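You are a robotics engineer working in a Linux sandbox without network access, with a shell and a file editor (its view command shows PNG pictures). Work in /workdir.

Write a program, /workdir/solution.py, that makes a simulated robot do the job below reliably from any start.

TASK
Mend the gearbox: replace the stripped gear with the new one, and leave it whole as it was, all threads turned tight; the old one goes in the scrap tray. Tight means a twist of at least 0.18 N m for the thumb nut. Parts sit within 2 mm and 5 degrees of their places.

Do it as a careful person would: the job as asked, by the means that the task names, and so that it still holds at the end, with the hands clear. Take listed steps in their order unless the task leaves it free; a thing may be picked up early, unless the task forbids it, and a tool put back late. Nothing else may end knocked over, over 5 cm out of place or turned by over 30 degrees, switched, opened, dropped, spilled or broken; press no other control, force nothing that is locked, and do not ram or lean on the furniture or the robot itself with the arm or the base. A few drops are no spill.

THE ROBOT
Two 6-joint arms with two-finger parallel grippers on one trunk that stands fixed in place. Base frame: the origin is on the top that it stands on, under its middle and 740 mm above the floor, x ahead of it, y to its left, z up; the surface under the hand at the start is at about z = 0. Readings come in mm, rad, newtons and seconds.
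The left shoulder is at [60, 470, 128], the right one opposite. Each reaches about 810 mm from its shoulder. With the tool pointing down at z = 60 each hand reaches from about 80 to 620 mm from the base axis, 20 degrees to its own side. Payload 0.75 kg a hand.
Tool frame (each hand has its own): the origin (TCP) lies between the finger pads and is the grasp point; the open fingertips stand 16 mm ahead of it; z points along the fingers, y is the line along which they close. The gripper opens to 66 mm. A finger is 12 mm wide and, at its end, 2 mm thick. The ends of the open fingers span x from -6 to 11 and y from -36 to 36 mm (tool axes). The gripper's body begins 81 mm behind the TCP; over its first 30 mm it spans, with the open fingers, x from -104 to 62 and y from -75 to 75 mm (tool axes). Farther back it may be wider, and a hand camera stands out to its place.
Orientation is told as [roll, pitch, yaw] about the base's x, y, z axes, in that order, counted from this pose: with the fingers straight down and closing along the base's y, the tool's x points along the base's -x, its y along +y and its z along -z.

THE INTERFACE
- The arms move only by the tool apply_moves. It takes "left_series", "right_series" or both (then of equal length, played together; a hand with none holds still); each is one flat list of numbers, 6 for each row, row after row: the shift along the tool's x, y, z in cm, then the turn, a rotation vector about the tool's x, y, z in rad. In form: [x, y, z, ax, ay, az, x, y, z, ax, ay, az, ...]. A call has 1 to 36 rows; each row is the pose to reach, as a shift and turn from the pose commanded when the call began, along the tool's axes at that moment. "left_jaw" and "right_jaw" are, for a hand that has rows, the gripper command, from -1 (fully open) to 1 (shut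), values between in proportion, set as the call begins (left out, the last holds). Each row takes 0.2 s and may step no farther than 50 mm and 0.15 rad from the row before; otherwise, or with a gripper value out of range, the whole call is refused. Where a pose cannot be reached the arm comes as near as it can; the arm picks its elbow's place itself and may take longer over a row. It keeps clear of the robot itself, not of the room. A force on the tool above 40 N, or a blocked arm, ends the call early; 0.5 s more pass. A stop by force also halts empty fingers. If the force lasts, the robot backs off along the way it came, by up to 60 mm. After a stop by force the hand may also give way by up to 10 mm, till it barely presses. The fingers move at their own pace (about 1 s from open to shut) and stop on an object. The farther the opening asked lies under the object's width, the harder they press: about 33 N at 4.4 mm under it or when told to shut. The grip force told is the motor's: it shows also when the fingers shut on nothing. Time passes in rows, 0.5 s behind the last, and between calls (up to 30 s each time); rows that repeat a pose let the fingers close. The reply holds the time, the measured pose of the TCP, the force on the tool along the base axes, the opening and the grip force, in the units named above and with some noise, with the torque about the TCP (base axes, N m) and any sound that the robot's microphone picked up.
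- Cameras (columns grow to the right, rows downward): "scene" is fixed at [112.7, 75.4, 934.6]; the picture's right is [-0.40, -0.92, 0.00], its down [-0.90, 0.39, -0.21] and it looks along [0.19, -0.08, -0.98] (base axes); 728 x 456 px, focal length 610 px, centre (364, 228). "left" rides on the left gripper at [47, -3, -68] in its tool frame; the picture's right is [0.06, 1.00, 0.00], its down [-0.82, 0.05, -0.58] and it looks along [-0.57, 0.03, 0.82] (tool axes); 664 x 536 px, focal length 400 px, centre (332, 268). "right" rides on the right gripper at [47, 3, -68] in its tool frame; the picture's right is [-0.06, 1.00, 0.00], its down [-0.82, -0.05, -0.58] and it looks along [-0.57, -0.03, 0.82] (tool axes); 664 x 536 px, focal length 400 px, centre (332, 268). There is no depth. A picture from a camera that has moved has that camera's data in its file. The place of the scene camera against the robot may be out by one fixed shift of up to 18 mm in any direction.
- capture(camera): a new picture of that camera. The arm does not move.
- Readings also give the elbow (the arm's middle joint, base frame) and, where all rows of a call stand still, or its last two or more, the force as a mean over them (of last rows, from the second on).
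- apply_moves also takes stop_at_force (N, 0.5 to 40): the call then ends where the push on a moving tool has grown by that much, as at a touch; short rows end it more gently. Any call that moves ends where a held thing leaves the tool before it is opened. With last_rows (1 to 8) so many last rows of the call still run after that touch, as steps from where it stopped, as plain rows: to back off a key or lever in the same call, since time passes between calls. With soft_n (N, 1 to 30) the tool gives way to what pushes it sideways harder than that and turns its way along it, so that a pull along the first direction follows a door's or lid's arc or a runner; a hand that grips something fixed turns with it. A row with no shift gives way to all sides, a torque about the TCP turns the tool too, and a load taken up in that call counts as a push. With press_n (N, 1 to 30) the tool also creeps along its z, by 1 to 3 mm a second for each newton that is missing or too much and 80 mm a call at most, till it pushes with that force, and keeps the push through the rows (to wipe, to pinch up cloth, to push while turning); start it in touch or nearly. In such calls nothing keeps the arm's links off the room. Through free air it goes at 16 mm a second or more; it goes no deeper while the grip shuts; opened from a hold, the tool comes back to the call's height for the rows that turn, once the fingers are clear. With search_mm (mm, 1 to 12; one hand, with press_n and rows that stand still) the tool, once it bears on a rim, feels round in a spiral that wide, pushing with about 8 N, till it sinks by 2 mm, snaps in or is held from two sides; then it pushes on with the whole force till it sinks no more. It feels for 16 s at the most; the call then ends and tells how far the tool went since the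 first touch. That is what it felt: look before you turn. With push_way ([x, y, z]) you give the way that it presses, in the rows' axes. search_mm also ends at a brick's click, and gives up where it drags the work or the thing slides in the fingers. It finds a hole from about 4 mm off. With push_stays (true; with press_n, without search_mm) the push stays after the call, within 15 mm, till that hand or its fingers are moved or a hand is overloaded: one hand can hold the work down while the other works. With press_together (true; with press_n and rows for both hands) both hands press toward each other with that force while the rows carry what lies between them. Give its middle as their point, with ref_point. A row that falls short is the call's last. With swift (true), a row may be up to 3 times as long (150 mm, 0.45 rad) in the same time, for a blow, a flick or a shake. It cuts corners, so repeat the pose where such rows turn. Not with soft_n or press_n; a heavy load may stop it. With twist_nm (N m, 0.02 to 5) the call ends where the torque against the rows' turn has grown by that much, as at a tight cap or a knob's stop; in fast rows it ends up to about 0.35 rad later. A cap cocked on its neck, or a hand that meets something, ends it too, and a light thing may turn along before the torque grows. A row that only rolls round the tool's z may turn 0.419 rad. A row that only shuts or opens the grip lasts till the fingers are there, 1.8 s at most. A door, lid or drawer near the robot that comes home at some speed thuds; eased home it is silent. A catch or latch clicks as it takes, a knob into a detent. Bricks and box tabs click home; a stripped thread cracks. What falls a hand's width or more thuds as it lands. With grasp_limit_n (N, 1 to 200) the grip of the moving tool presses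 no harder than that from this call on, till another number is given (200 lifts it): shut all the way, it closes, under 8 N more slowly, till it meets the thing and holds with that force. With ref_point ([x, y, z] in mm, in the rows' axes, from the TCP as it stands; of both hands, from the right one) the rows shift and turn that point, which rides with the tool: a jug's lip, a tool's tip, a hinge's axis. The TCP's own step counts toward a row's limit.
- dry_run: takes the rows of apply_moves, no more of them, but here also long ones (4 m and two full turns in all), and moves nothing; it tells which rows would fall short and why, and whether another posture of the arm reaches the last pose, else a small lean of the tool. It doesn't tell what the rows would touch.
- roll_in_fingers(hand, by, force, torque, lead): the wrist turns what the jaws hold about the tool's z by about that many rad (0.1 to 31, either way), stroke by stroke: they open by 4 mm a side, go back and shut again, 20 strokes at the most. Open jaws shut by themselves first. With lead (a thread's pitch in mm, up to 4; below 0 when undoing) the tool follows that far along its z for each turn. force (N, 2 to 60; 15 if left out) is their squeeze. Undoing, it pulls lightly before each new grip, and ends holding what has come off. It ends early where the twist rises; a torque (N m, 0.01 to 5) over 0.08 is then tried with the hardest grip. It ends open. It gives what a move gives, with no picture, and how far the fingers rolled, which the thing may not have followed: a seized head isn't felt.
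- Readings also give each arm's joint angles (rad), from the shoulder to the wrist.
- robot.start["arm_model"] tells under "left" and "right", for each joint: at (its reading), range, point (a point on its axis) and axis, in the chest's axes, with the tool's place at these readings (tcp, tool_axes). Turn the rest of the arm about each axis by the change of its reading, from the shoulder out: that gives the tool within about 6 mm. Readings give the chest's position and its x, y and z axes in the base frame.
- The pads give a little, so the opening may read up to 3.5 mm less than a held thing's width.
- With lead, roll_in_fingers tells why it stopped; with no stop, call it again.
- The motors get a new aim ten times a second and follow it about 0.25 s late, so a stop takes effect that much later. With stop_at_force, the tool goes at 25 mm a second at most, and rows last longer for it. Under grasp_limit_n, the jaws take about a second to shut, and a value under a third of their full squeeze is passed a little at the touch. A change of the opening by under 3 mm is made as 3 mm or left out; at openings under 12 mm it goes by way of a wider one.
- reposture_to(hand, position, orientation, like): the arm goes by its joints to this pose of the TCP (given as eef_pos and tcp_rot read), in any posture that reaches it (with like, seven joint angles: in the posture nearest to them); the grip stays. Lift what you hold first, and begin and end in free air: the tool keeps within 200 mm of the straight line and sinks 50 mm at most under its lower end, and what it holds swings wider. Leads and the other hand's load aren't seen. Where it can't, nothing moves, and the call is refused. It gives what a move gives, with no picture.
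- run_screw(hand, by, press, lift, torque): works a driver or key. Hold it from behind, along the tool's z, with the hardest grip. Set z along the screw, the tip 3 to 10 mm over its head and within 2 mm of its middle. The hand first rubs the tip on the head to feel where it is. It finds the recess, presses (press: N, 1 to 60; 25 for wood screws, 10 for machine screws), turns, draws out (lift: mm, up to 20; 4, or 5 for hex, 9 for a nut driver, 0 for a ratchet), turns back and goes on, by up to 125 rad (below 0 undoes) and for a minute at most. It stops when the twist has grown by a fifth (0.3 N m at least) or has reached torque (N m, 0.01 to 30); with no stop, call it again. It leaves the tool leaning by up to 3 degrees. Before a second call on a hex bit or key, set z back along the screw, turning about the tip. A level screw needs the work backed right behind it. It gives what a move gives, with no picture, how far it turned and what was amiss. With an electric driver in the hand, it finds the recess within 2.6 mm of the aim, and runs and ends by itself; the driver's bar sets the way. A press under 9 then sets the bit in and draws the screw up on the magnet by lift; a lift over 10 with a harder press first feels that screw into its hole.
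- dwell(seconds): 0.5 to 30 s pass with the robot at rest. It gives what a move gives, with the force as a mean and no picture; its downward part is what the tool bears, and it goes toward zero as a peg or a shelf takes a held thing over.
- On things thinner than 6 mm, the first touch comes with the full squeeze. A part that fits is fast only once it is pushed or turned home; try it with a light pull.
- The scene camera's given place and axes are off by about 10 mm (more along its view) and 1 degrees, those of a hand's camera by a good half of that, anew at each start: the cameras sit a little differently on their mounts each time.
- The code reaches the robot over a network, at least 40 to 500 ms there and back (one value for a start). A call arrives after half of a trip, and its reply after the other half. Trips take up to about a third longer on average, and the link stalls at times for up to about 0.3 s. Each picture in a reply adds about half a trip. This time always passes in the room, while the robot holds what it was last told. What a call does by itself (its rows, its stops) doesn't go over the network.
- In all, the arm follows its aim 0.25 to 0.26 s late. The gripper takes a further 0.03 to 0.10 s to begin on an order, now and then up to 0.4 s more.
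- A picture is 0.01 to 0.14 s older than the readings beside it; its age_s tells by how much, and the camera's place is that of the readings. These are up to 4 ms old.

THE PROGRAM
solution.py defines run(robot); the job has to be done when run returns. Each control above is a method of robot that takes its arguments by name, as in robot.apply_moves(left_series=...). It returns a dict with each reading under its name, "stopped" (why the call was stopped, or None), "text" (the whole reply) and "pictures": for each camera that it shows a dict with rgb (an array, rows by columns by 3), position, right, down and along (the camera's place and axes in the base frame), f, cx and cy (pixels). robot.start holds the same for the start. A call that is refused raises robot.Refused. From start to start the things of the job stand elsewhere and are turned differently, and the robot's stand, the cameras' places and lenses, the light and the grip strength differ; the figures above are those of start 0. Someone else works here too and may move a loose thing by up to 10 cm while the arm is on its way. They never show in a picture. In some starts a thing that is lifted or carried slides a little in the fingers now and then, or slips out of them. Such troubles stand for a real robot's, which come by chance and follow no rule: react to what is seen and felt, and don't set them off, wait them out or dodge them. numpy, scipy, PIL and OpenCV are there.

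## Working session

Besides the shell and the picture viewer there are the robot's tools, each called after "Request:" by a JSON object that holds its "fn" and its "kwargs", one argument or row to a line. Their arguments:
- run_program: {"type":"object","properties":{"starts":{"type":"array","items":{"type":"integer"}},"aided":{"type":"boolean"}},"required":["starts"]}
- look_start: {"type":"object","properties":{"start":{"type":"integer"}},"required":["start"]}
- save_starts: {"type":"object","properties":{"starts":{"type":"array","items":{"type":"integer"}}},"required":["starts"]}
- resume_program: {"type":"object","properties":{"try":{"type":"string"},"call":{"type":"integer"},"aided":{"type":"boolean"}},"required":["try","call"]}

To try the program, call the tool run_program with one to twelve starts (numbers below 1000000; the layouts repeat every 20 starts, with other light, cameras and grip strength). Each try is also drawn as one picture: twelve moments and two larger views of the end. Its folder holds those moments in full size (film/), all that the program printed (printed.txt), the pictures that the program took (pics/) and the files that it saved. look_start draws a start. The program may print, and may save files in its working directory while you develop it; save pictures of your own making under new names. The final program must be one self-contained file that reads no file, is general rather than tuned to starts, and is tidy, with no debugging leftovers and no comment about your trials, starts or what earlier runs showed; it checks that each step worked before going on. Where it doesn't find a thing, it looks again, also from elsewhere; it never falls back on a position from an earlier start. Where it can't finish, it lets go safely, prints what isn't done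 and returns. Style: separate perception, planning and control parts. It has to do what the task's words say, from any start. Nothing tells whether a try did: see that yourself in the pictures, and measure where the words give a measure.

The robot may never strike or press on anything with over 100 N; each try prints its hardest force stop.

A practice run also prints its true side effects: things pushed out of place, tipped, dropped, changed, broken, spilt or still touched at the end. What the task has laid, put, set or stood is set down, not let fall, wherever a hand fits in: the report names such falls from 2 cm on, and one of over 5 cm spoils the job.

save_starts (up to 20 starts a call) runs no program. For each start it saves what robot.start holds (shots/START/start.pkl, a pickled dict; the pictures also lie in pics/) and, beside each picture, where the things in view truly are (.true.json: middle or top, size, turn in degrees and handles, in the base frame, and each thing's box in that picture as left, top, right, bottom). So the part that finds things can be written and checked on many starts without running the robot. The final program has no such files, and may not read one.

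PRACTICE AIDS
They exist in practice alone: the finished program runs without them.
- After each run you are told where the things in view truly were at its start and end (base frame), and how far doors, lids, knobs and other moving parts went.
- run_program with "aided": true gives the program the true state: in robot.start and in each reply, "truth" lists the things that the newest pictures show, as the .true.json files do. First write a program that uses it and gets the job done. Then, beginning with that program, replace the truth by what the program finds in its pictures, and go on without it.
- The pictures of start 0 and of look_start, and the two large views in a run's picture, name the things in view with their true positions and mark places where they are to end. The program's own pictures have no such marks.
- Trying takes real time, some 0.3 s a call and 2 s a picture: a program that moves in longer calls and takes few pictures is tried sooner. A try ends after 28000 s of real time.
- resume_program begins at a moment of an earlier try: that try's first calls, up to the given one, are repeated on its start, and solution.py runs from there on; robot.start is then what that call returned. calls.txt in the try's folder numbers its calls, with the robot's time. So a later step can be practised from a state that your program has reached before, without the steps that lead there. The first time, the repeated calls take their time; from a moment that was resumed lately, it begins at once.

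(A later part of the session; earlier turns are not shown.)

View /workdir/runs/056_start618/film.png

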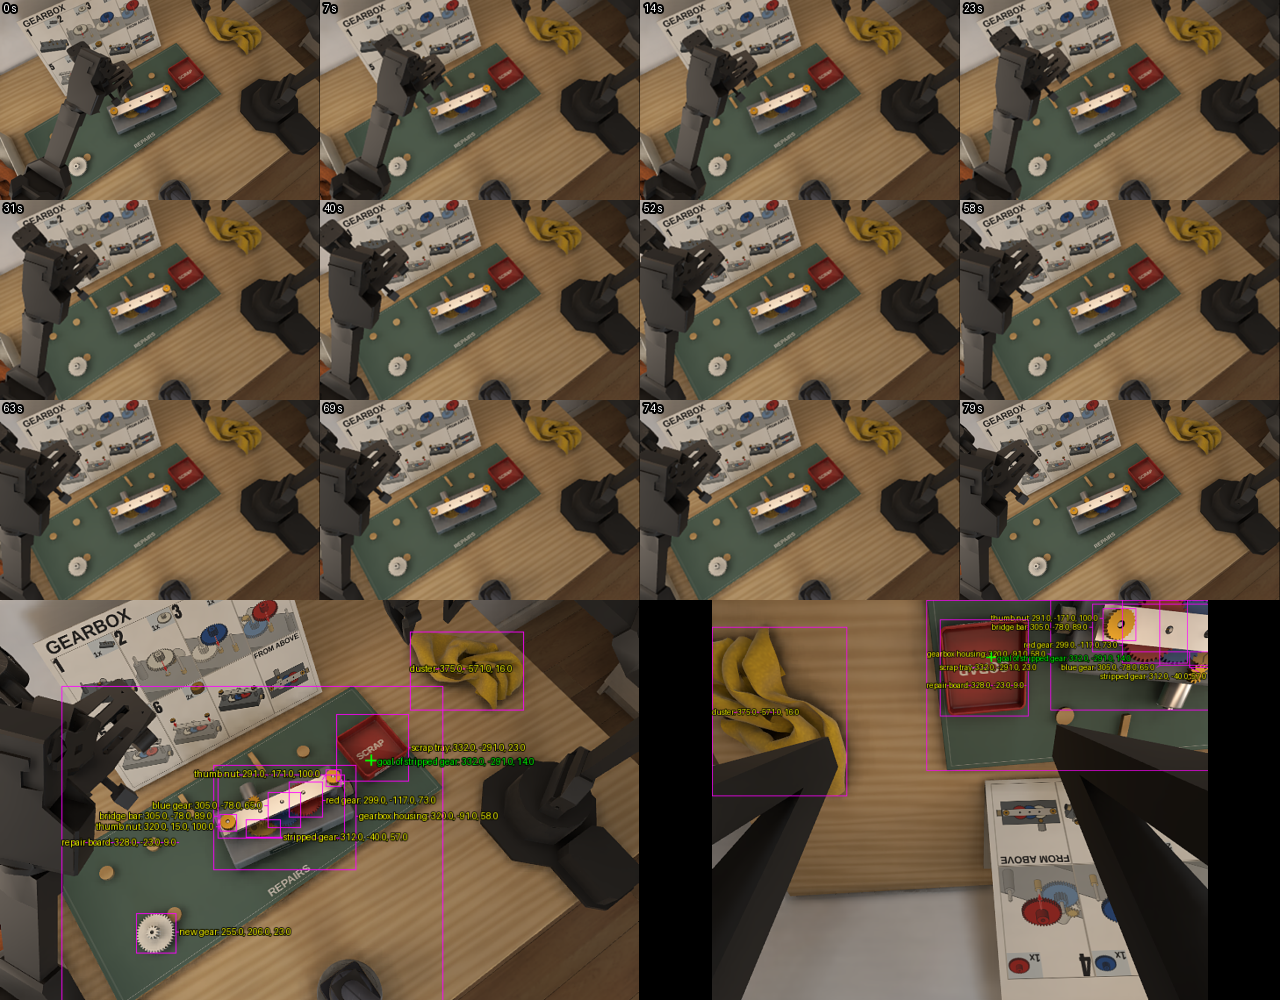

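```bash
cd /workdir; wc -l src/*; cat src/5*.py
```

```text
   195 src/10_head.py
   165 src/20_shapes.py
   157 src/25_things.py
   352 src/30_fit.py
   292 src/40_bench.py
   239 src/50_control.py
   287 src/60_plan.py
   576 src/70_job.py
  2263 total


# =====================================================================
# Control
# =====================================================================

class Setback(Exception):
    """A step did not work."""
    tries = 1       # how many of the step's tries this uses up


class OutOfReach(Setback):
    """A move fell short."""


class NotSeen(Setback):
    """A search of the whole bench was in vain."""
    tries = 4


def numbers(values):
    return [round(float(v), 5) for v in np.ravel(values)]


class Slack:
    """Where soft joints come to rest: off their command by sag, and short of it by friction.

    What the sag model leaves over, and the friction, are learnt from each free move.
    """
    SAG = np.array([0, 42, 32, 35, 0, 0]) * 1e-6        # rad for each mm of lever
    FRICTION = np.array([5, 13, 8, 2, 3, 7]) * 1e-3

    def __init__(self):
        self.offset, self.friction = np.zeros(6), self.FRICTION.copy()
        self.doubt = np.array([spread(0.4 * f, 0.3 * f) for f in self.FRICTION])

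    def middle(self, rates):
        return self.offset - self.SAG * rates[2]

    def learn(self, lag, way, travel):
        """Take in each joint's lag behind its middle after it was driven this way (0: not driven)."""
        for j, friction in enumerate(self.FRICTION):
            self.doubt[j] += spread(0.2 * friction, 0.12 * friction) * min(0.02 + travel / 150, 1.0)
            sense = np.array([1.0, -way[j]])
            surprise = lag[j] + way[j] * self.friction[j]
            if way[j] and abs(surprise) < friction + 0.006:
                gain = self.doubt[j] @ sense / (sense @ self.doubt[j] @ sense + 0.001 ** 2)
                self.offset[j] += gain[0] * surprise
                self.friction[j] = np.clip(self.friction[j] + gain[1] * surprise, 0.3 * friction, 2.5 * friction)
                self.doubt[j] -= np.outer(gain, sense @ self.doubt[j])


class Arm:
    """One arm, steered by where its tool truly is, with commands that allow for the joints' slack."""
    WEIGHTS = np.array([1, 1, 0.6, 45, 45, 60])         # what a miss in each direction counts, in mm
    LEVERS = np.array([420, 420, 380, 200, 200, 60])    # how far each joint moves the tool, roughly
    FULL_OPENING = 66.0

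    def __init__(self, robot, side, calibration):
        self.robot, self.side, self.calibration = robot, side, calibration
        self.chain, self.slack = calibration.chains[side], Slack()
        self.joints = self.chain.at.copy()
        self.load = None        # the opening to be read while something is held
        self._read(robot.start)
        self._lose_step()

    @property
    def tool(self):
        return self.calibration.tool(self.side, self.joints)

    @property
    def opening(self):
        return self.reply[self.side + "_gripper_width"]

    @property
    def twist(self):
        """The torque that resists a forward roll of the tool."""
        return -float(self.tool[:3, 2] @ self.reply[self.side + "_ft_torque"])

    @property
    def roll_angle(self):
        return self.joints[5] * self.chain.roll_way

    @property
    def pressed(self):
        return np.linalg.norm(self.reply[self.side + "_wrist_force"]) > 18

    def holds(self, width):
        return abs(self.opening - width) < 4

    def _read(self, reply):
        before, self.reply = self.joints, reply
        seed = np.array(reply[self.side + "_joint angles"])[self.chain.used]
        self.joints = self.chain.solve(read_pose(reply, self.side), seed)
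        self.calibration.arm_moved(self.side, np.abs(self.joints - before) @ self.LEVERS)

    def _command_for(self, goal, way):
        return goal + way * self.slack.friction - self.slack.middle(self.chain.forward(goal)[1])

    def _aim_for(self, goal, way=0):
        return self.chain.forward(self._command_for(goal, way))[0]

    def _lose_step(self):
        """The aim is no longer known exactly; go on from a guess."""
        self.aim, self.in_step = self.chain.forward(self.joints)[0], False

    def _order(self, control, **arguments):
        try:
            self._read(control(**arguments))
        except self.robot.Refused as refusal:
            raise Setback(f"the {self.side} arm refused a move ({refusal})") from refusal

    def regain_step(self):
        """In free air, give the aim anew in absolute terms."""
        aim, like = self._aim_for(self.joints), np.zeros(7)
        like[self.chain.used] = self.joints
        values = numbers(pose_numbers(aim))
        self._order(self.robot.reposture_to, hand=self.side, position=values[:3], orientation=values[3:],
                    like=numbers(like))
        self.aim, self.in_step = aim, True

    def _send(self, rows, opening=None, **options):
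        """Play rows (mm and rad) from the present aim; tell whether they all ran."""
        order = {self.side + "_series": numbers(np.array(rows) / (10, 10, 10, 1, 1, 1)), **options}
        if opening is not None:
            order[self.side + "_jaw"] = float(np.clip(1 - 2 * opening / self.FULL_OPENING, -1, 1))
        self._order(self.robot.apply_moves, **order)
        self.aim = self.aim @ change(rows[-1])
        stopped, short = self.reply["stopped"], "out of reach" in self.reply["text"]
        if stopped or short:
            self._lose_step()
        if self.load and not self.holds(self.load):
            raise Setback("the part slipped out of the fingers")
        if stopped and "twist_nm" not in options:
            raise Setback(f"the {self.side} arm was stopped: {stopped}")
        if short:
            raise OutOfReach(f"the {self.side} arm fell short of its goal")
        return not stopped

    def _play(self, aims, **options):
        path = []
        for before, aim in zip([self.aim] + aims, aims):
            step = change_between(before, aim)
            count = int(max(np.linalg.norm(step[:3]) / 48, np.linalg.norm(step[3:]) / 0.145)) + 1
            path += [before @ change(step * k / count) for k in range(1, count + 1)]
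        return all(self._send([change_between(self.aim, aim) for aim in path[first:first + 36]], **options)
                   for first in range(0, len(path), 36))

    def _line(self, goal, pace):
        """Readings along a straight line to the goal's readings, easing in and out."""
        start, end = self.chain.forward(self.joints)[0], self.chain.forward(goal)[0]
        length = np.linalg.norm(end[:3, 3] - start[:3, 3])
        swing = max(np.abs(goal - self.joints).max(), np.linalg.norm(change_between(start, end)[3:]))
        count = int(np.ceil(1.4 * max(length / pace, swing / 0.125) + 1e-6))
        path = []
        for time in np.arange(1, count + 1) / count:
            share = 0.2 * time + 0.8 * time * time * (3 - 2 * time)
            seed = self.joints + share * (goal - self.joints)
            place = start[:3, 3] + share * (end[:3, 3] - start[:3, 3])
            path.append(self.chain.solve(pose(place, self.chain.forward(seed)[0][:3, :3]), seed))
        return path

    def _follow(self, path, free=True, rest=1, **options):
        """Drive the joints along a path of readings. In free air, learn from where they end."""
        start, anchor, way, aims = self.joints, self.joints.copy(), np.zeros(6), []
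        for joints in path:
            driven = np.abs(joints - anchor) * self.LEVERS > 0.25
            way[driven], anchor[driven] = np.sign(joints - anchor)[driven], joints[driven]
            aims.append(self._aim_for(np.where(way, joints, anchor), way))
        if self._play(aims + aims[-1:] * rest, **options) and free and self.in_step:
            lag = self.joints - np.where(way, path[-1], anchor) - way * self.slack.friction
            pushed = np.where(way, way, -np.sign(lag) * (np.abs(lag) > self.slack.friction))
            self.slack.learn(lag, pushed, np.abs(self.joints - start) @ self.LEVERS)

    def move(self, target, pace=35.0, **options):
        """Take the tool along a straight line to a true pose, at most pace mm in a row."""
        self._follow(self._line(self.calibration.joints(self.side, self.chain.eased(target)), pace), **options)

    def nudge(self, target, **options):
        """Make a small correction, with the wrist alone where that does about as well."""
        rates = self.chain.forward(self.joints)[1] * self.WEIGHTS[:, None]
        wanted = rates @ (self.calibration.joints(self.side, target, self.joints) - self.joints)
        choices = []
        for large in product((False, True), repeat=3):
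            used, step = np.array([*large, True, True, True]), np.zeros(6)
            step[used] = np.linalg.lstsq(rates[:, used], wanted, rcond=None)[0]
            choices.append((np.sum((rates @ step - wanted) ** 2) + 0.3 * sum(large), step))
        step = min(choices, key=lambda choice: choice[0])[1]
        self._follow([self.joints + step] * 2, **options)

    def miss(self, target):
        """By how much the tool is off a true pose, turns counted as mm."""
        step = adjoint(pose(axes=target[:3, :3])) @ change_between(target, self.tool)
        return np.linalg.norm(step * self.WEIGHTS)

    def settle(self, target, within=0.7):
        """In free air, close in on a true pose, asking less the longer it takes; tell the miss that is left."""
        target = self.chain.eased(target)
        for attempt in range(12):
            if self.miss(target) < within * max(1, attempt / 3.5) or self.pressed:
                break
            self.nudge(target)
        return self.miss(target)

    def relax(self, **options):
        """Stop pushing: aim for where the tool is."""
        self._play([self._aim_for(self.joints)], **options)

    def wait(self, rows=5, **options):
        self._send([np.zeros(6)] * rows, **options)

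    def grasp(self, width):
        here = self.tool
        self.relax()
        self.settle(here, 2.0)
        self.wait(4, opening=0)
        if not self.holds(width):
            raise Setback(f"the fingers closed to {self.opening:.1f} mm, not to {width:.1f} mm")
        self.load = self.opening

    def release(self, opening):
        self.load = None
        if self.in_step:
            self.relax()
        self.wait(3, opening=opening)
        if not self.in_step:
            self.regain_step()

    def roll(self, angle, advance=0.0, pace=0.4, **options):
        """Turn the hand about its own axis and advance it along that axis; tell whether it turned all the way."""
        count = int(np.ceil(abs(angle) / pace))
        rows = [np.r_[0, 0, advance, 0, 0, angle] * k / count for k in range(1, count + 1)]
        return self._send([np.r_[row[:5], wrapped(row[5])] for row in rows], **options)

    def look(self):
        picture = Picture(self.robot.capture(camera=self.side)["pictures"][self.side], self.side, self.joints)
        picture.camera = self.calibration.camera(self.side, self.joints)
        picture.cover_fingers(self.calibration.mount(self.side), self.opening)
        return picture
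```

```bash
cd /workdir; cat src/10_head.py; cat src/60_plan.py
```

```text
"""Mend the gearbox: swap the stripped gear for the new one and close the box again.

Lengths are in mm and angles in rad. A pose is a 4x4 matrix; a small change of
pose is a 6-vector (shift, then rotation vector).

  Geometry     poses and the arm's kinematics
  Perception   shapes of the things, edge fitting, self-calibration, search by colour
  Control      moves that allow for sag and friction, and the gripper
  Planning     which hand, which grasp, where to look from, where to lay a part
  Job          the skills built from these, and the steps in their order, each one checked
"""
from contextlib import suppress
from copy import copy
from dataclasses import dataclass, replace
from functools import cached_property, lru_cache
from itertools import product

import cv2
import numpy as np
from scipy.spatial.transform import Rotation


# =====================================================================
# Geometry
# =====================================================================

SIDES = ("left", "right")
X, Y, Z = np.eye(3)
TOOL_DOWN = np.diag([-1.0, 1.0, -1.0])
FINGERTIP = 16.0


def unit(v):
    return v / np.linalg.norm(v, axis=-1, keepdims=True)


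def wrapped(angle):
    return (angle + np.pi) % (2 * np.pi) - np.pi


def turn(vector):
    """Rotation matrix of a rotation vector."""
    return cv2.Rodrigues(np.asarray(vector, float))[0]


def turn_vector(matrix):
    return Rotation.from_matrix(matrix).as_rotvec()


def pose(place=(0, 0, 0), axes=np.eye(3)):
    matrix = np.eye(4)
    matrix[:3, :3], matrix[:3, 3] = axes, place
    return matrix


def flat_pose(x, y, z=0.0, yaw=0.0):
    return pose((x, y, z), turn(yaw * Z))


def inverse(matrix):
    return pose(-matrix[:3, :3].T @ matrix[:3, 3], matrix[:3, :3].T)


def carry(matrix, points):
    """Points taken through a pose."""
    return np.asarray(points, float) @ matrix[:3, :3].T + matrix[:3, 3]


def shifted(matrix, shift):
    return pose(matrix[:3, 3] + shift, matrix[:3, :3])


def at_height(matrix, z):
    return shifted(matrix, (z - matrix[2, 3]) * Z)


def change(step):
    """The pose that stands for a small change."""
    return pose(step[:3], turn(step[3:]))


def change_between(old, new):
    """The small change, along old's own axes, that leads from old to new."""
    relative = inverse(old) @ new
    return np.r_[relative[:3, 3], turn_vector(relative[:3, :3])]


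def adjoint(matrix):
    """Takes a small change from a pose's own axes to those that it is given in."""
    axes = matrix[:3, :3]
    return np.block([[axes, np.cross(matrix[:3, 3], axes.T).T], [np.zeros((3, 3)), axes]])


def pose_numbers(tool):
    """A tool's pose as the robot tells it: place, then roll, pitch and yaw."""
    return np.r_[tool[:3, 3], Rotation.from_matrix(tool[:3, :3] @ TOOL_DOWN.T).as_euler("xyz")]


def numbered_pose(values):
    return pose(values[:3], Rotation.from_euler("xyz", values[3:]).as_matrix() @ TOOL_DOWN)


def read_pose(reply, side):
    return numbered_pose(np.r_[reply[side + "_eef_pos"], reply[side + "_tcp_rot"]])


def spread(*sigmas):
    return np.diag(np.square(np.asarray(sigmas, float)))


def yaw_of(matrix):
    return np.arctan2(matrix[1, 0], matrix[0, 0])


def turned_like(matrix, other):
    """A pose turned about its own z until its y points as nearly as can be along the other's."""
    x, y, _ = other[:3, 1] @ matrix[:3, :3]
    return matrix @ flat_pose(0, 0, 0, np.arctan2(-x, y))


def tilt_of(matrix):
    return np.arccos(np.clip(matrix[2, 2], -1, 1))


def levelled(matrix):
    return flat_pose(*matrix[:3, 3], yaw_of(matrix))


class Chain:
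    """Kinematics of one arm as its motors tell it."""
    FULL_STRETCH = 584.0    # from shoulder to wrist; beyond it the arm steers badly

    def __init__(self, model, chest):
        self.used = [j for j, axis in enumerate(model["axis"]) if any(axis)]
        self.axes = unit(np.array(model["axis"], float)[self.used])
        self.points = np.array(model["point"], float)[self.used] + chest
        self.at = np.array(model["at"], float)[self.used]
        self.limits = np.array(model["range"], float)[self.used]
        tool_axes = Rotation.from_matrix(np.array(model["tool_axes"]).T).as_matrix()
        self.tool = pose(np.array(model["tcp"]) + chest, tool_axes)
        self.shoulder = self.points[1]
        self.roll_way = np.sign(self.axes[5] @ self.tool[:3, 2])
        self.wrist_length = np.linalg.norm(self.tool[:3, 3] - self.points[4])

    def forward(self, joints):
        """The tool's pose, and how it moves (shift, turn; base axes) with each joint."""
        link, axes, points = np.eye(4), [], []
        for axis, point, angle in zip(self.axes, self.points, joints - self.at):
            axes.append(link[:3, :3] @ axis)
            points.append(link[:3, :3] @ point + link[:3, 3])
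            rotation = turn(axis * angle)
            link = link @ pose(point - rotation @ point, rotation)
        tool = link @ self.tool
        return tool, np.c_[np.cross(axes, tool[:3, 3] - np.array(points)), axes].T

    def wrist(self, tool):
        return tool[:3, 3] - self.wrist_length * tool[:3, 2]

    def stretch(self, tool):
        return np.linalg.norm(self.wrist(tool) - self.shoulder)

    def eased(self, tool):
        """A pose leant about the fingertips as far as it takes to keep the arm from straightening out."""
        over, tip = self.stretch(tool) - self.FULL_STRETCH, pose(FINGERTIP * Z)
        if over <= 0:
            return tool
        axis = np.cross(Z, unit(self.wrist(tool) - self.shoulder) @ tool[:3, :3])
        lean = min(over / (self.wrist_length + FINGERTIP) / np.linalg.norm(axis), 0.2)
        return tool @ tip @ pose(axes=turn(lean * unit(axis))) @ inverse(tip)

    def solve(self, target, seed):
        """Joint angles near seed that give the target pose, or come closest."""
        joints = np.array(seed, float)
        for _ in range(40):
            tool, rates = self.forward(joints)
            miss = np.r_[target[:3, 3] - tool[:3, 3], 200 * turn_vector(target[:3, :3] @ tool[:3, :3].T)]
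            if np.abs(miss).max() < 0.01:
                break
            rates[3:] *= 200
            step = np.linalg.solve(rates.T @ rates + 4 * np.eye(6), rates.T @ miss)
            joints += step * min(1.0, 0.3 / np.abs(step).max())
        return joints

    def posture(self, target):
        """Joint angles for a target pose: elbow up, the wrist bent its usual way, each roll within half a turn."""
        seed = self.at.copy()
        now, wanted = (self.points[4] - self.shoulder)[:2], (self.wrist(target) - self.shoulder)[:2]
        seed[0] += self.axes[0, 2] * wrapped(np.arctan2(wanted[1], wanted[0]) - np.arctan2(now[1], now[0]))
        tool, rates = self.forward(seed)
        seed[5] += np.sign(rates[5, 5]) * wrapped(yaw_of(target) - yaw_of(tool))
        joints = self.solve(target, seed)
        if joints[4] < 0:
            joints = self.solve(target, joints * (1, 1, 1, 1, -1, 1) + (0, 0, 0, np.pi, 0, np.pi))
        joints[3:] = wrapped(joints[3:])
        return joints


# =====================================================================
# Planning
# =====================================================================

CLEAR_HEIGHT = 122.0            # whatever is above this passes over the gearbox
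MEETING = (290.0, 0.0, 280.0)   # where one hand takes a part from the other
CLEAR_SIGHT = 0.94 * Z - 0.34 * X   # the line of sight past the fingers, in the tool's axes
ANY_TURN = np.arange(16) * np.pi / 8
USUAL_LEANS = (0, -0.15, 0.15, -0.3, 0.3)
WIDE_LEANS = (-0.45, 0.45, -0.6, 0.6)
STEEP_LEANS = (-1.3, 1.3, -1.57, 1.57, -2.0, 2.0, -2.3, 2.3, -2.6, 2.6, -2.9, 2.9, np.pi)
BAR_SHIFTS = (0, -15, 15, -30, 30, -45, 45, -60, 60)
SIDEWAYS, UNDERNEATH = 1.0, 1.8     # the leans from which a grip counts as one from the side, or from below


def other_side(side):
    return SIDES[1 - SIDES.index(side)]


def excess(amount, scale):
    """A cost that grows with the square of an amount, once that is above zero."""
    return (np.maximum(amount, 0) / scale) ** 2


def grip_for(kind, lean):
    """A part's pose in the tool frame when the hand leans this much about its closing line."""
    if abs(lean) < SIDEWAYS:
        height, overlap = kind.tip_height + 7 * (np.cos(lean) + abs(np.sin(lean))), 7
    else:
        height, overlap = kind.waist, min(kind.size[2] - kind.waist - 1.5 + 4 * abs(np.sin(lean)), 7)
    return inverse(pose(height * Z, turn(lean * Y) @ TOOL_DOWN) @ pose((overlap - FINGERTIP) * Z))


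def lean_of(grip):
    return np.arctan2(grip[0, 2], -grip[2, 2])


def grip_width(kind, grip):
    return kind.width if abs(lean_of(grip)) < SIDEWAYS else kind.rim_width


def grip_opening(kind, grip):
    return min(grip_width(kind, grip) + (20 if abs(lean_of(grip)) < SIDEWAYS else 11), Arm.FULL_OPENING)


def holding(part, where, grip, like):
    """The tool's pose that has a part at where. A round part leaves the tool facing as like does."""
    return (turned_like(where, like @ grip) if part.kind.teeth else where) @ inverse(grip)


def footing(grip):
    """A grip as it would be if the part reached a little lower than the hand does, in case it does not."""
    lowest = carry(inverse(grip), hand_points(20, 30)[0])[:, 2].min()
    return grip @ pose(min(lowest - 1.0, 0) * Z)


def hang(tool, part=None, grip=None):
    """How far the hand, or the part held with this grip, reaches below the TCP."""
    points = hand_points(20, 30)[0]
    if grip is not None:
        points = np.vstack([points, carry(grip, part.kind.wire[0])])
    return -(points @ tool[2, :3]).min()


def repetition(tool, part):
    """A cost for putting the fingertips where they have already failed to get the part."""
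    tips = np.array([[0, -20, FINGERTIP], [0, 20, FINGERTIP]])
    distances = [np.linalg.norm(carry(miss, tips) - carry(tool, tips[0]), axis=1).min() for miss in part.misses]
    return 40 * np.exp(-(np.array(distances) / 15) ** 2).sum()


class Planner:
    """Chooses hands, grasps, viewpoints and spots, by a cost that grows near the limits of reach and room."""
    TOO_HARD = 100.0
    DETOURS = (8.0, 40.0, TOO_HARD)     # the cost of passing a part on: the first time, the second, the third

    def __init__(self, bench):
        self.bench, self.chains = bench, bench.calibration.chains
        self.relay, self.reserved = flat_pose(150, 0), {}

    def strain(self, side, tool):
        chain = self.chains[side]
        stretch = chain.stretch(tool)
        if stretch > 610:
            return np.inf
        joints = chain.posture(chain.eased(tool))
        if np.any(joints < chain.limits[:, 0] + 0.12) or np.any(joints > chain.limits[:, 1] - 0.12):
            return np.inf
        wrist = excess(0.55 - joints[4], 0.05) + excess(abs(joints[3]) - 2.0, 0.15) + 0.15 * joints[5] ** 2
        trunk = excess(80 - chain.wrist(tool)[0], 6)
        return excess(stretch - 555, 12) + excess(260 - stretch, 20) + wrist + trunk

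    def crowding(self, tool, part, grip):
        """How near the hand, with its fingers round a part, comes to the ground and to other things."""
        points, margins = hand_points(grip_width(part.kind, grip), grip_opening(part.kind, grip))
        points = carry(tool, points)
        low = points[:, 2] < CLEAR_HEIGHT
        if not low.any():
            return 0.0
        ground = min(BOARD_TOP, part.kind.lowest(tool @ grip))
        gaps = [points[low, 2] - ground] + [solid.gaps(points[low]) for solid in self.bench.solids(part, ground)]
        return excess(1 - np.min(gaps / margins[low]), 1 / 6)

    def best_tool(self, side, part, where, grip, turns):
        """Of the ways to have a part at where, turned about its own axis, the easiest: its cost and tool pose."""
        if part.kind.teeth:
            grip = turned_like(grip, pose())
        best = np.inf, where @ inverse(grip)
        for angle in turns:
            tool = where @ flat_pose(0, 0, 0, angle) @ inverse(grip)
            cost = excess(np.pi - tilt_of(tool) - 0.3, 0.12) + repetition(tool, part)
            if cost < min(best[0], self.TOO_HARD):
                above = at_height(tool, CLEAR_HEIGHT + hang(tool, part, grip))
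                cost += max(self.strain(side, tool), self.strain(side, above))
                if cost < best[0]:
                    best = min(best, (cost + self.crowding(tool, part, grip), tool), key=lambda option: option[0])
        return best

    def tool_at_spot(self, side, part, grip, spot):
        return self.best_tool(side, part, spot, grip, ANY_TURN if part.kind.teeth else (0,))

    def tool_at_seat(self, side, part, grip):
        return self.best_tool(side, part, self.bench.gearbox @ part.seat, grip, (0, np.pi) if part.kind.teeth else (0,))

    def tool_at_tray(self, side, part, grip):
        return self.tool_at_spot(side, part, grip, flat_pose(*self.bench.tray.place[:2, 3], BOARD_TOP + TRAY_FLOOR))

    def tool_at_part(self, side, part, grip):
        return self.tool_at_seat(side, part, grip) if part.seated else self.tool_at_spot(side, part, grip, part.place)

    def grips(self, part, leans=USUAL_LEANS):
        """The grips that a part can be held with, each with a cost for its lean."""
        return [(grip_for(part.kind, lean) @ flat_pose(0, 0, 0, flip), min((lean / 0.1) ** 2, 40))
                for lean in leans for flip in ((0,) if part.kind.teeth else (0, np.pi))]

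    def ease(self, side, part, spot):
        """The cost of the best grasp that this hand has on a part at a spot."""
        return min(cost + self.tool_at_spot(side, part, grip, spot)[0] for grip, cost in self.grips(part))

    def choose_grasp(self, part, tool_at_goal=None, detour=0.0):
        """The hand and the grip to fetch a part with; and the hand to pass it on to, if that is worth the detour."""
        def costs(tool_at, ways):
            return np.array([tool_at(side, part, grip)[0] for side, grip, _ in ways])

        def tool_at_relay(side, part, grip):
            return self.tool_at_spot(side, part, grip, self.relay)

        ways = [(side, grip, cost) for side in SIDES for grip, cost in self.grips(part)]
        leaning = np.array([cost for _, _, cost in ways])
        awry = np.where((leaning > 0) & (part.kind is NUT), np.inf, 0)
        fetch = leaning + costs(self.tool_at_part, ways) + (awry if part.seated else 0)
        total, next_side = fetch, None
        if tool_at_goal:
            bring, relay = costs(tool_at_goal, ways) + awry, costs(tool_at_relay, ways)
            first, second = fetch + relay, leaning + relay + bring
            total = fetch + bring
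            if first.min() + second.min() + detour < total.min():
                total, next_side = first, ways[second.argmin()][0]
        if not total.min() < self.TOO_HARD:
            raise Setback(f"the {part.name} is out of reach")
        return *ways[total.argmin()][:2], next_side

    def choose_rescue(self, part):
        """The hand and grip, if any, for a part that lies anywhere, any way up. The bar may be taken off-centre."""
        leans = USUAL_LEANS + WIDE_LEANS + (STEEP_LEANS if part.kind.teeth else ())
        grips = [(grip @ pose(shift * X), cost / 4 + (shift / 15) ** 2)
                 for grip, cost in self.grips(part, leans) for shift in ((0,) if part.kind.teeth else BAR_SHIFTS)]
        cost, side, grip = min(((cost + self.tool_at_part(side, part, grip)[0], side, grip)
                                for side in SIDES for grip, cost in grips), key=lambda option: option[0])
        return (side, grip) if cost < self.TOO_HARD else None

    def choose_push(self, part):
        """The hand to push a part with, its pose with the fingertips behind the part, and the shift toward more room.

        The bar is pushed at one end, along its length and to one side.
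        """
        kind, where, options = part.kind, self.bench.pose_of(part), []
        points, solids = carry(where, kind.wire[0]), self.bench.solids(part, kind.lowest(where))
        ways = (product([turn(angle * Z) @ X for angle in ANY_TURN], [0]) if kind.teeth
                else product((where[:3, 0], -where[:3, 0]), (-0.35, 0.35)))
        for way, swerve in ways:
            shift = turn(swerve * Z) @ way * (1, 1, 0) * (50 if kind.teeth else 100)
            room = sum(min(25, *(solid.gaps(points + share * shift).min() for solid in solids)) for share in (0.2, 0.7))
            behind = pose(kind.middle_of(where) - kind.size[0] * way - 16 * unit(shift) - kind.waist * Z)
            fingertips = replace(part, kind=replace(NUT, width=0), seated=False, place=behind)
            for side, (grip, cost) in product(SIDES, self.grips(fingertips)):
                effort, tool = self.tool_at_part(side, fingertips, grip)
                effort += max(self.crowding(shifted(tool, share * shift), fingertips, grip) for share in (0.5, 1))
                if effort < self.TOO_HARD:
                    options.append((cost + effort - 2 * room, side, tool, shift))
        if not options:
            raise Setback(f"the {part.name} lies where no hand gets at it")
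        return min(options, key=lambda option: option[0])[1:]

    def choose_meeting(self, side, part):
        """The poses of this hand and the other as they meet on the held part in mid-air, their fingers crosswise."""
        options, across = [], (X if side == "right" else -X)
        for lean, roll, cross in product(np.arange(0.9, 1.9, 0.22), ANY_TURN, (-np.pi / 2, np.pi / 2)):
            offer = pose(MEETING, turn(lean * across) @ TOOL_DOWN @ turn(roll * Z))
            take = offer @ turned_like(part.grip, pose()) @ flat_pose(0, 0, 0, cross) @ inverse(grip_for(part.kind, 0))
            cost = sum(self.strain(hand, tool @ pose(-back * Z))
                       for hand, tool in ((side, offer), (other_side(side), take)) for back in (0, 100))
            options.append((cost + (take[2, 2] - offer[2, 2]) ** 2, offer, take))
        cost, offer, take = min(options, key=lambda option: option[0])
        if not cost < self.TOO_HARD:
            raise Setback(f"the hands cannot meet on the {part.name}")
        return offer, take

    def spots(self, part, sides, near):
        """Bare, level spots for a part, as poses with costs; those first that suit these hands and lie near."""
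        bench = self.bench
        grid = level_grid(bench.XS, bench.YS, 0.0)
        local = np.abs(carry(inverse(bench.gearbox), grid))
        ahead = grid[..., 0] - bench.gearbox[0, 3]
        bare = (bench.housing_gaps() > 7) & ((bench.levels == BOARD_TOP) | (ahead < -60))
        taken = [(other.kind, other.place, 4) for other in bench.parts
                 if other is not part and other.place is not None and not other.lost]
        if len(sides) == 1:
            taken += [(other.kind, spot, 14) for other, spot in self.reserved.items() if other is not part]
        for kind, place, margin in taken:
            offsets = np.abs(carry(inverse(place), grid + place[2, 3] * Z))
            bare &= np.any(offsets[..., :2] > np.maximum(np.add(kind.size[:2], margin), 24), axis=-1)
        cost = np.linalg.norm(grid[..., :2] - near[:2, 3], axis=-1) / 100 + 1.5 * (bench.levels == 0)
        cost += excess(110 - np.hypot(np.maximum(local[..., 0] - 94, 0), local[..., 1]), 15)
        cost += excess(ahead - 20, 35) + excess(170 - grid[..., 0], 25)
        for side in sides:
            away = np.linalg.norm((grid - self.chains[side].shoulder)[..., :2], axis=-1)
            cost += excess(away - 460, 40) + excess(280 - away, 30)
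        around = level_grid(*[np.arange(-126, 127, 3.0)] * 2, 0.0)
        found = []
        for swing in (0.0,) if part.kind.teeth else np.arange(-8, 8) * np.pi / 16:
            yaw = yaw_of(near) + swing
            room = (np.linalg.norm(around, axis=-1) < max(part.kind.size[0] + 8, 32) if part.kind.teeth
                    else np.all(np.abs(around @ turn(yaw * Z))[..., :2] < np.add(part.kind.size[:2], (8, 14)), axis=-1))
            fits = sum(cv2.erode(np.uint8(bare & (bench.levels == level)), np.uint8(room), borderValue=0)
                       for level in (0.0, BOARD_TOP))
            costs = np.where(fits, cost + 0.3 * abs(swing), np.inf)
            for _ in range(16):
                i, j = np.unravel_index(costs.argmin(), costs.shape)
                if np.isfinite(costs[i, j]):
                    found.append((costs[i, j], flat_pose(bench.XS[i], bench.YS[j], bench.levels[i, j], yaw)))
                costs[max(i - 7, 0):i + 7, max(j - 7, 0):j + 7] = np.inf
        return sorted(found, key=lambda entry: entry[0])[:16]

    def choose_spot(self, side, part, grip, near, next_side=None):
        """Where a hand lays a part down, maybe for the other to take it up: the spot and the tool's pose."""
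        best = self.TOO_HARD, None, None
        for cost, spot in self.spots(part, {side, next_side or side}, near):
            if cost < best[0]:
                effort, tool = self.tool_at_spot(side, part, grip, spot)
                cost += effort + (self.ease(next_side, part, spot) if next_side else 0)
                best = min(best, (cost, spot, tool), key=lambda option: option[0])
        if best[1] is None:
            self.reserved = {}
            raise Setback(f"there is no room to lay the {part.name} down")
        return best[1:]

    def reserve_room(self):
        """Set room aside for passing a gear from hand to hand, and for the bar, before small parts take it."""
        bench = self.bench
        options = [(cost + sum(self.ease(side, bench.old, spot) for side in SIDES), spot)
                   for cost, spot in self.spots(bench.old, SIDES, bench.gearbox)[:6]]
        self.relay = min(options, key=lambda option: option[0], default=(0, self.relay))[1]
        self.reserved = {bench.old: self.relay}
        side, grip, _ = self.choose_grasp(bench.bar)
        self.reserved[bench.bar] = self.choose_spot(side, bench.bar, grip, bench.pose_of(bench.bar))[0]

    def viewpoint(self, side, point, distance, twist):
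        """A tool pose whose camera has the point in clear view at this distance, leaning as reach demands."""
        chain, camera = self.chains[side], self.bench.calibration.mount(side)[:3, 3]
        away = unit((point - chain.shoulder) * (1, 1, 0))
        upright = turn((np.arctan2(away[1], away[0]) + twist) * Z) @ TOOL_DOWN
        for lean in np.arange(0, 0.9, 0.05):
            axes = turn(lean * np.cross(away, Z)) @ upright
            tool = pose(point - axes @ (camera + distance * CLEAR_SIGHT), axes)
            tool = at_height(tool, max(tool[2, 3], CLEAR_HEIGHT + 35))
            if chain.stretch(tool) < 565:
                break
        return tool

    def nearest_side(self, point):
        return min(SIDES, key=lambda side: np.linalg.norm(point - self.chains[side].shoulder))

    def rest_pose(self, side):
        return pose(self.chains[side].shoulder * (1, 0.8, 1) + (200, 0, 150), TOOL_DOWN)
```

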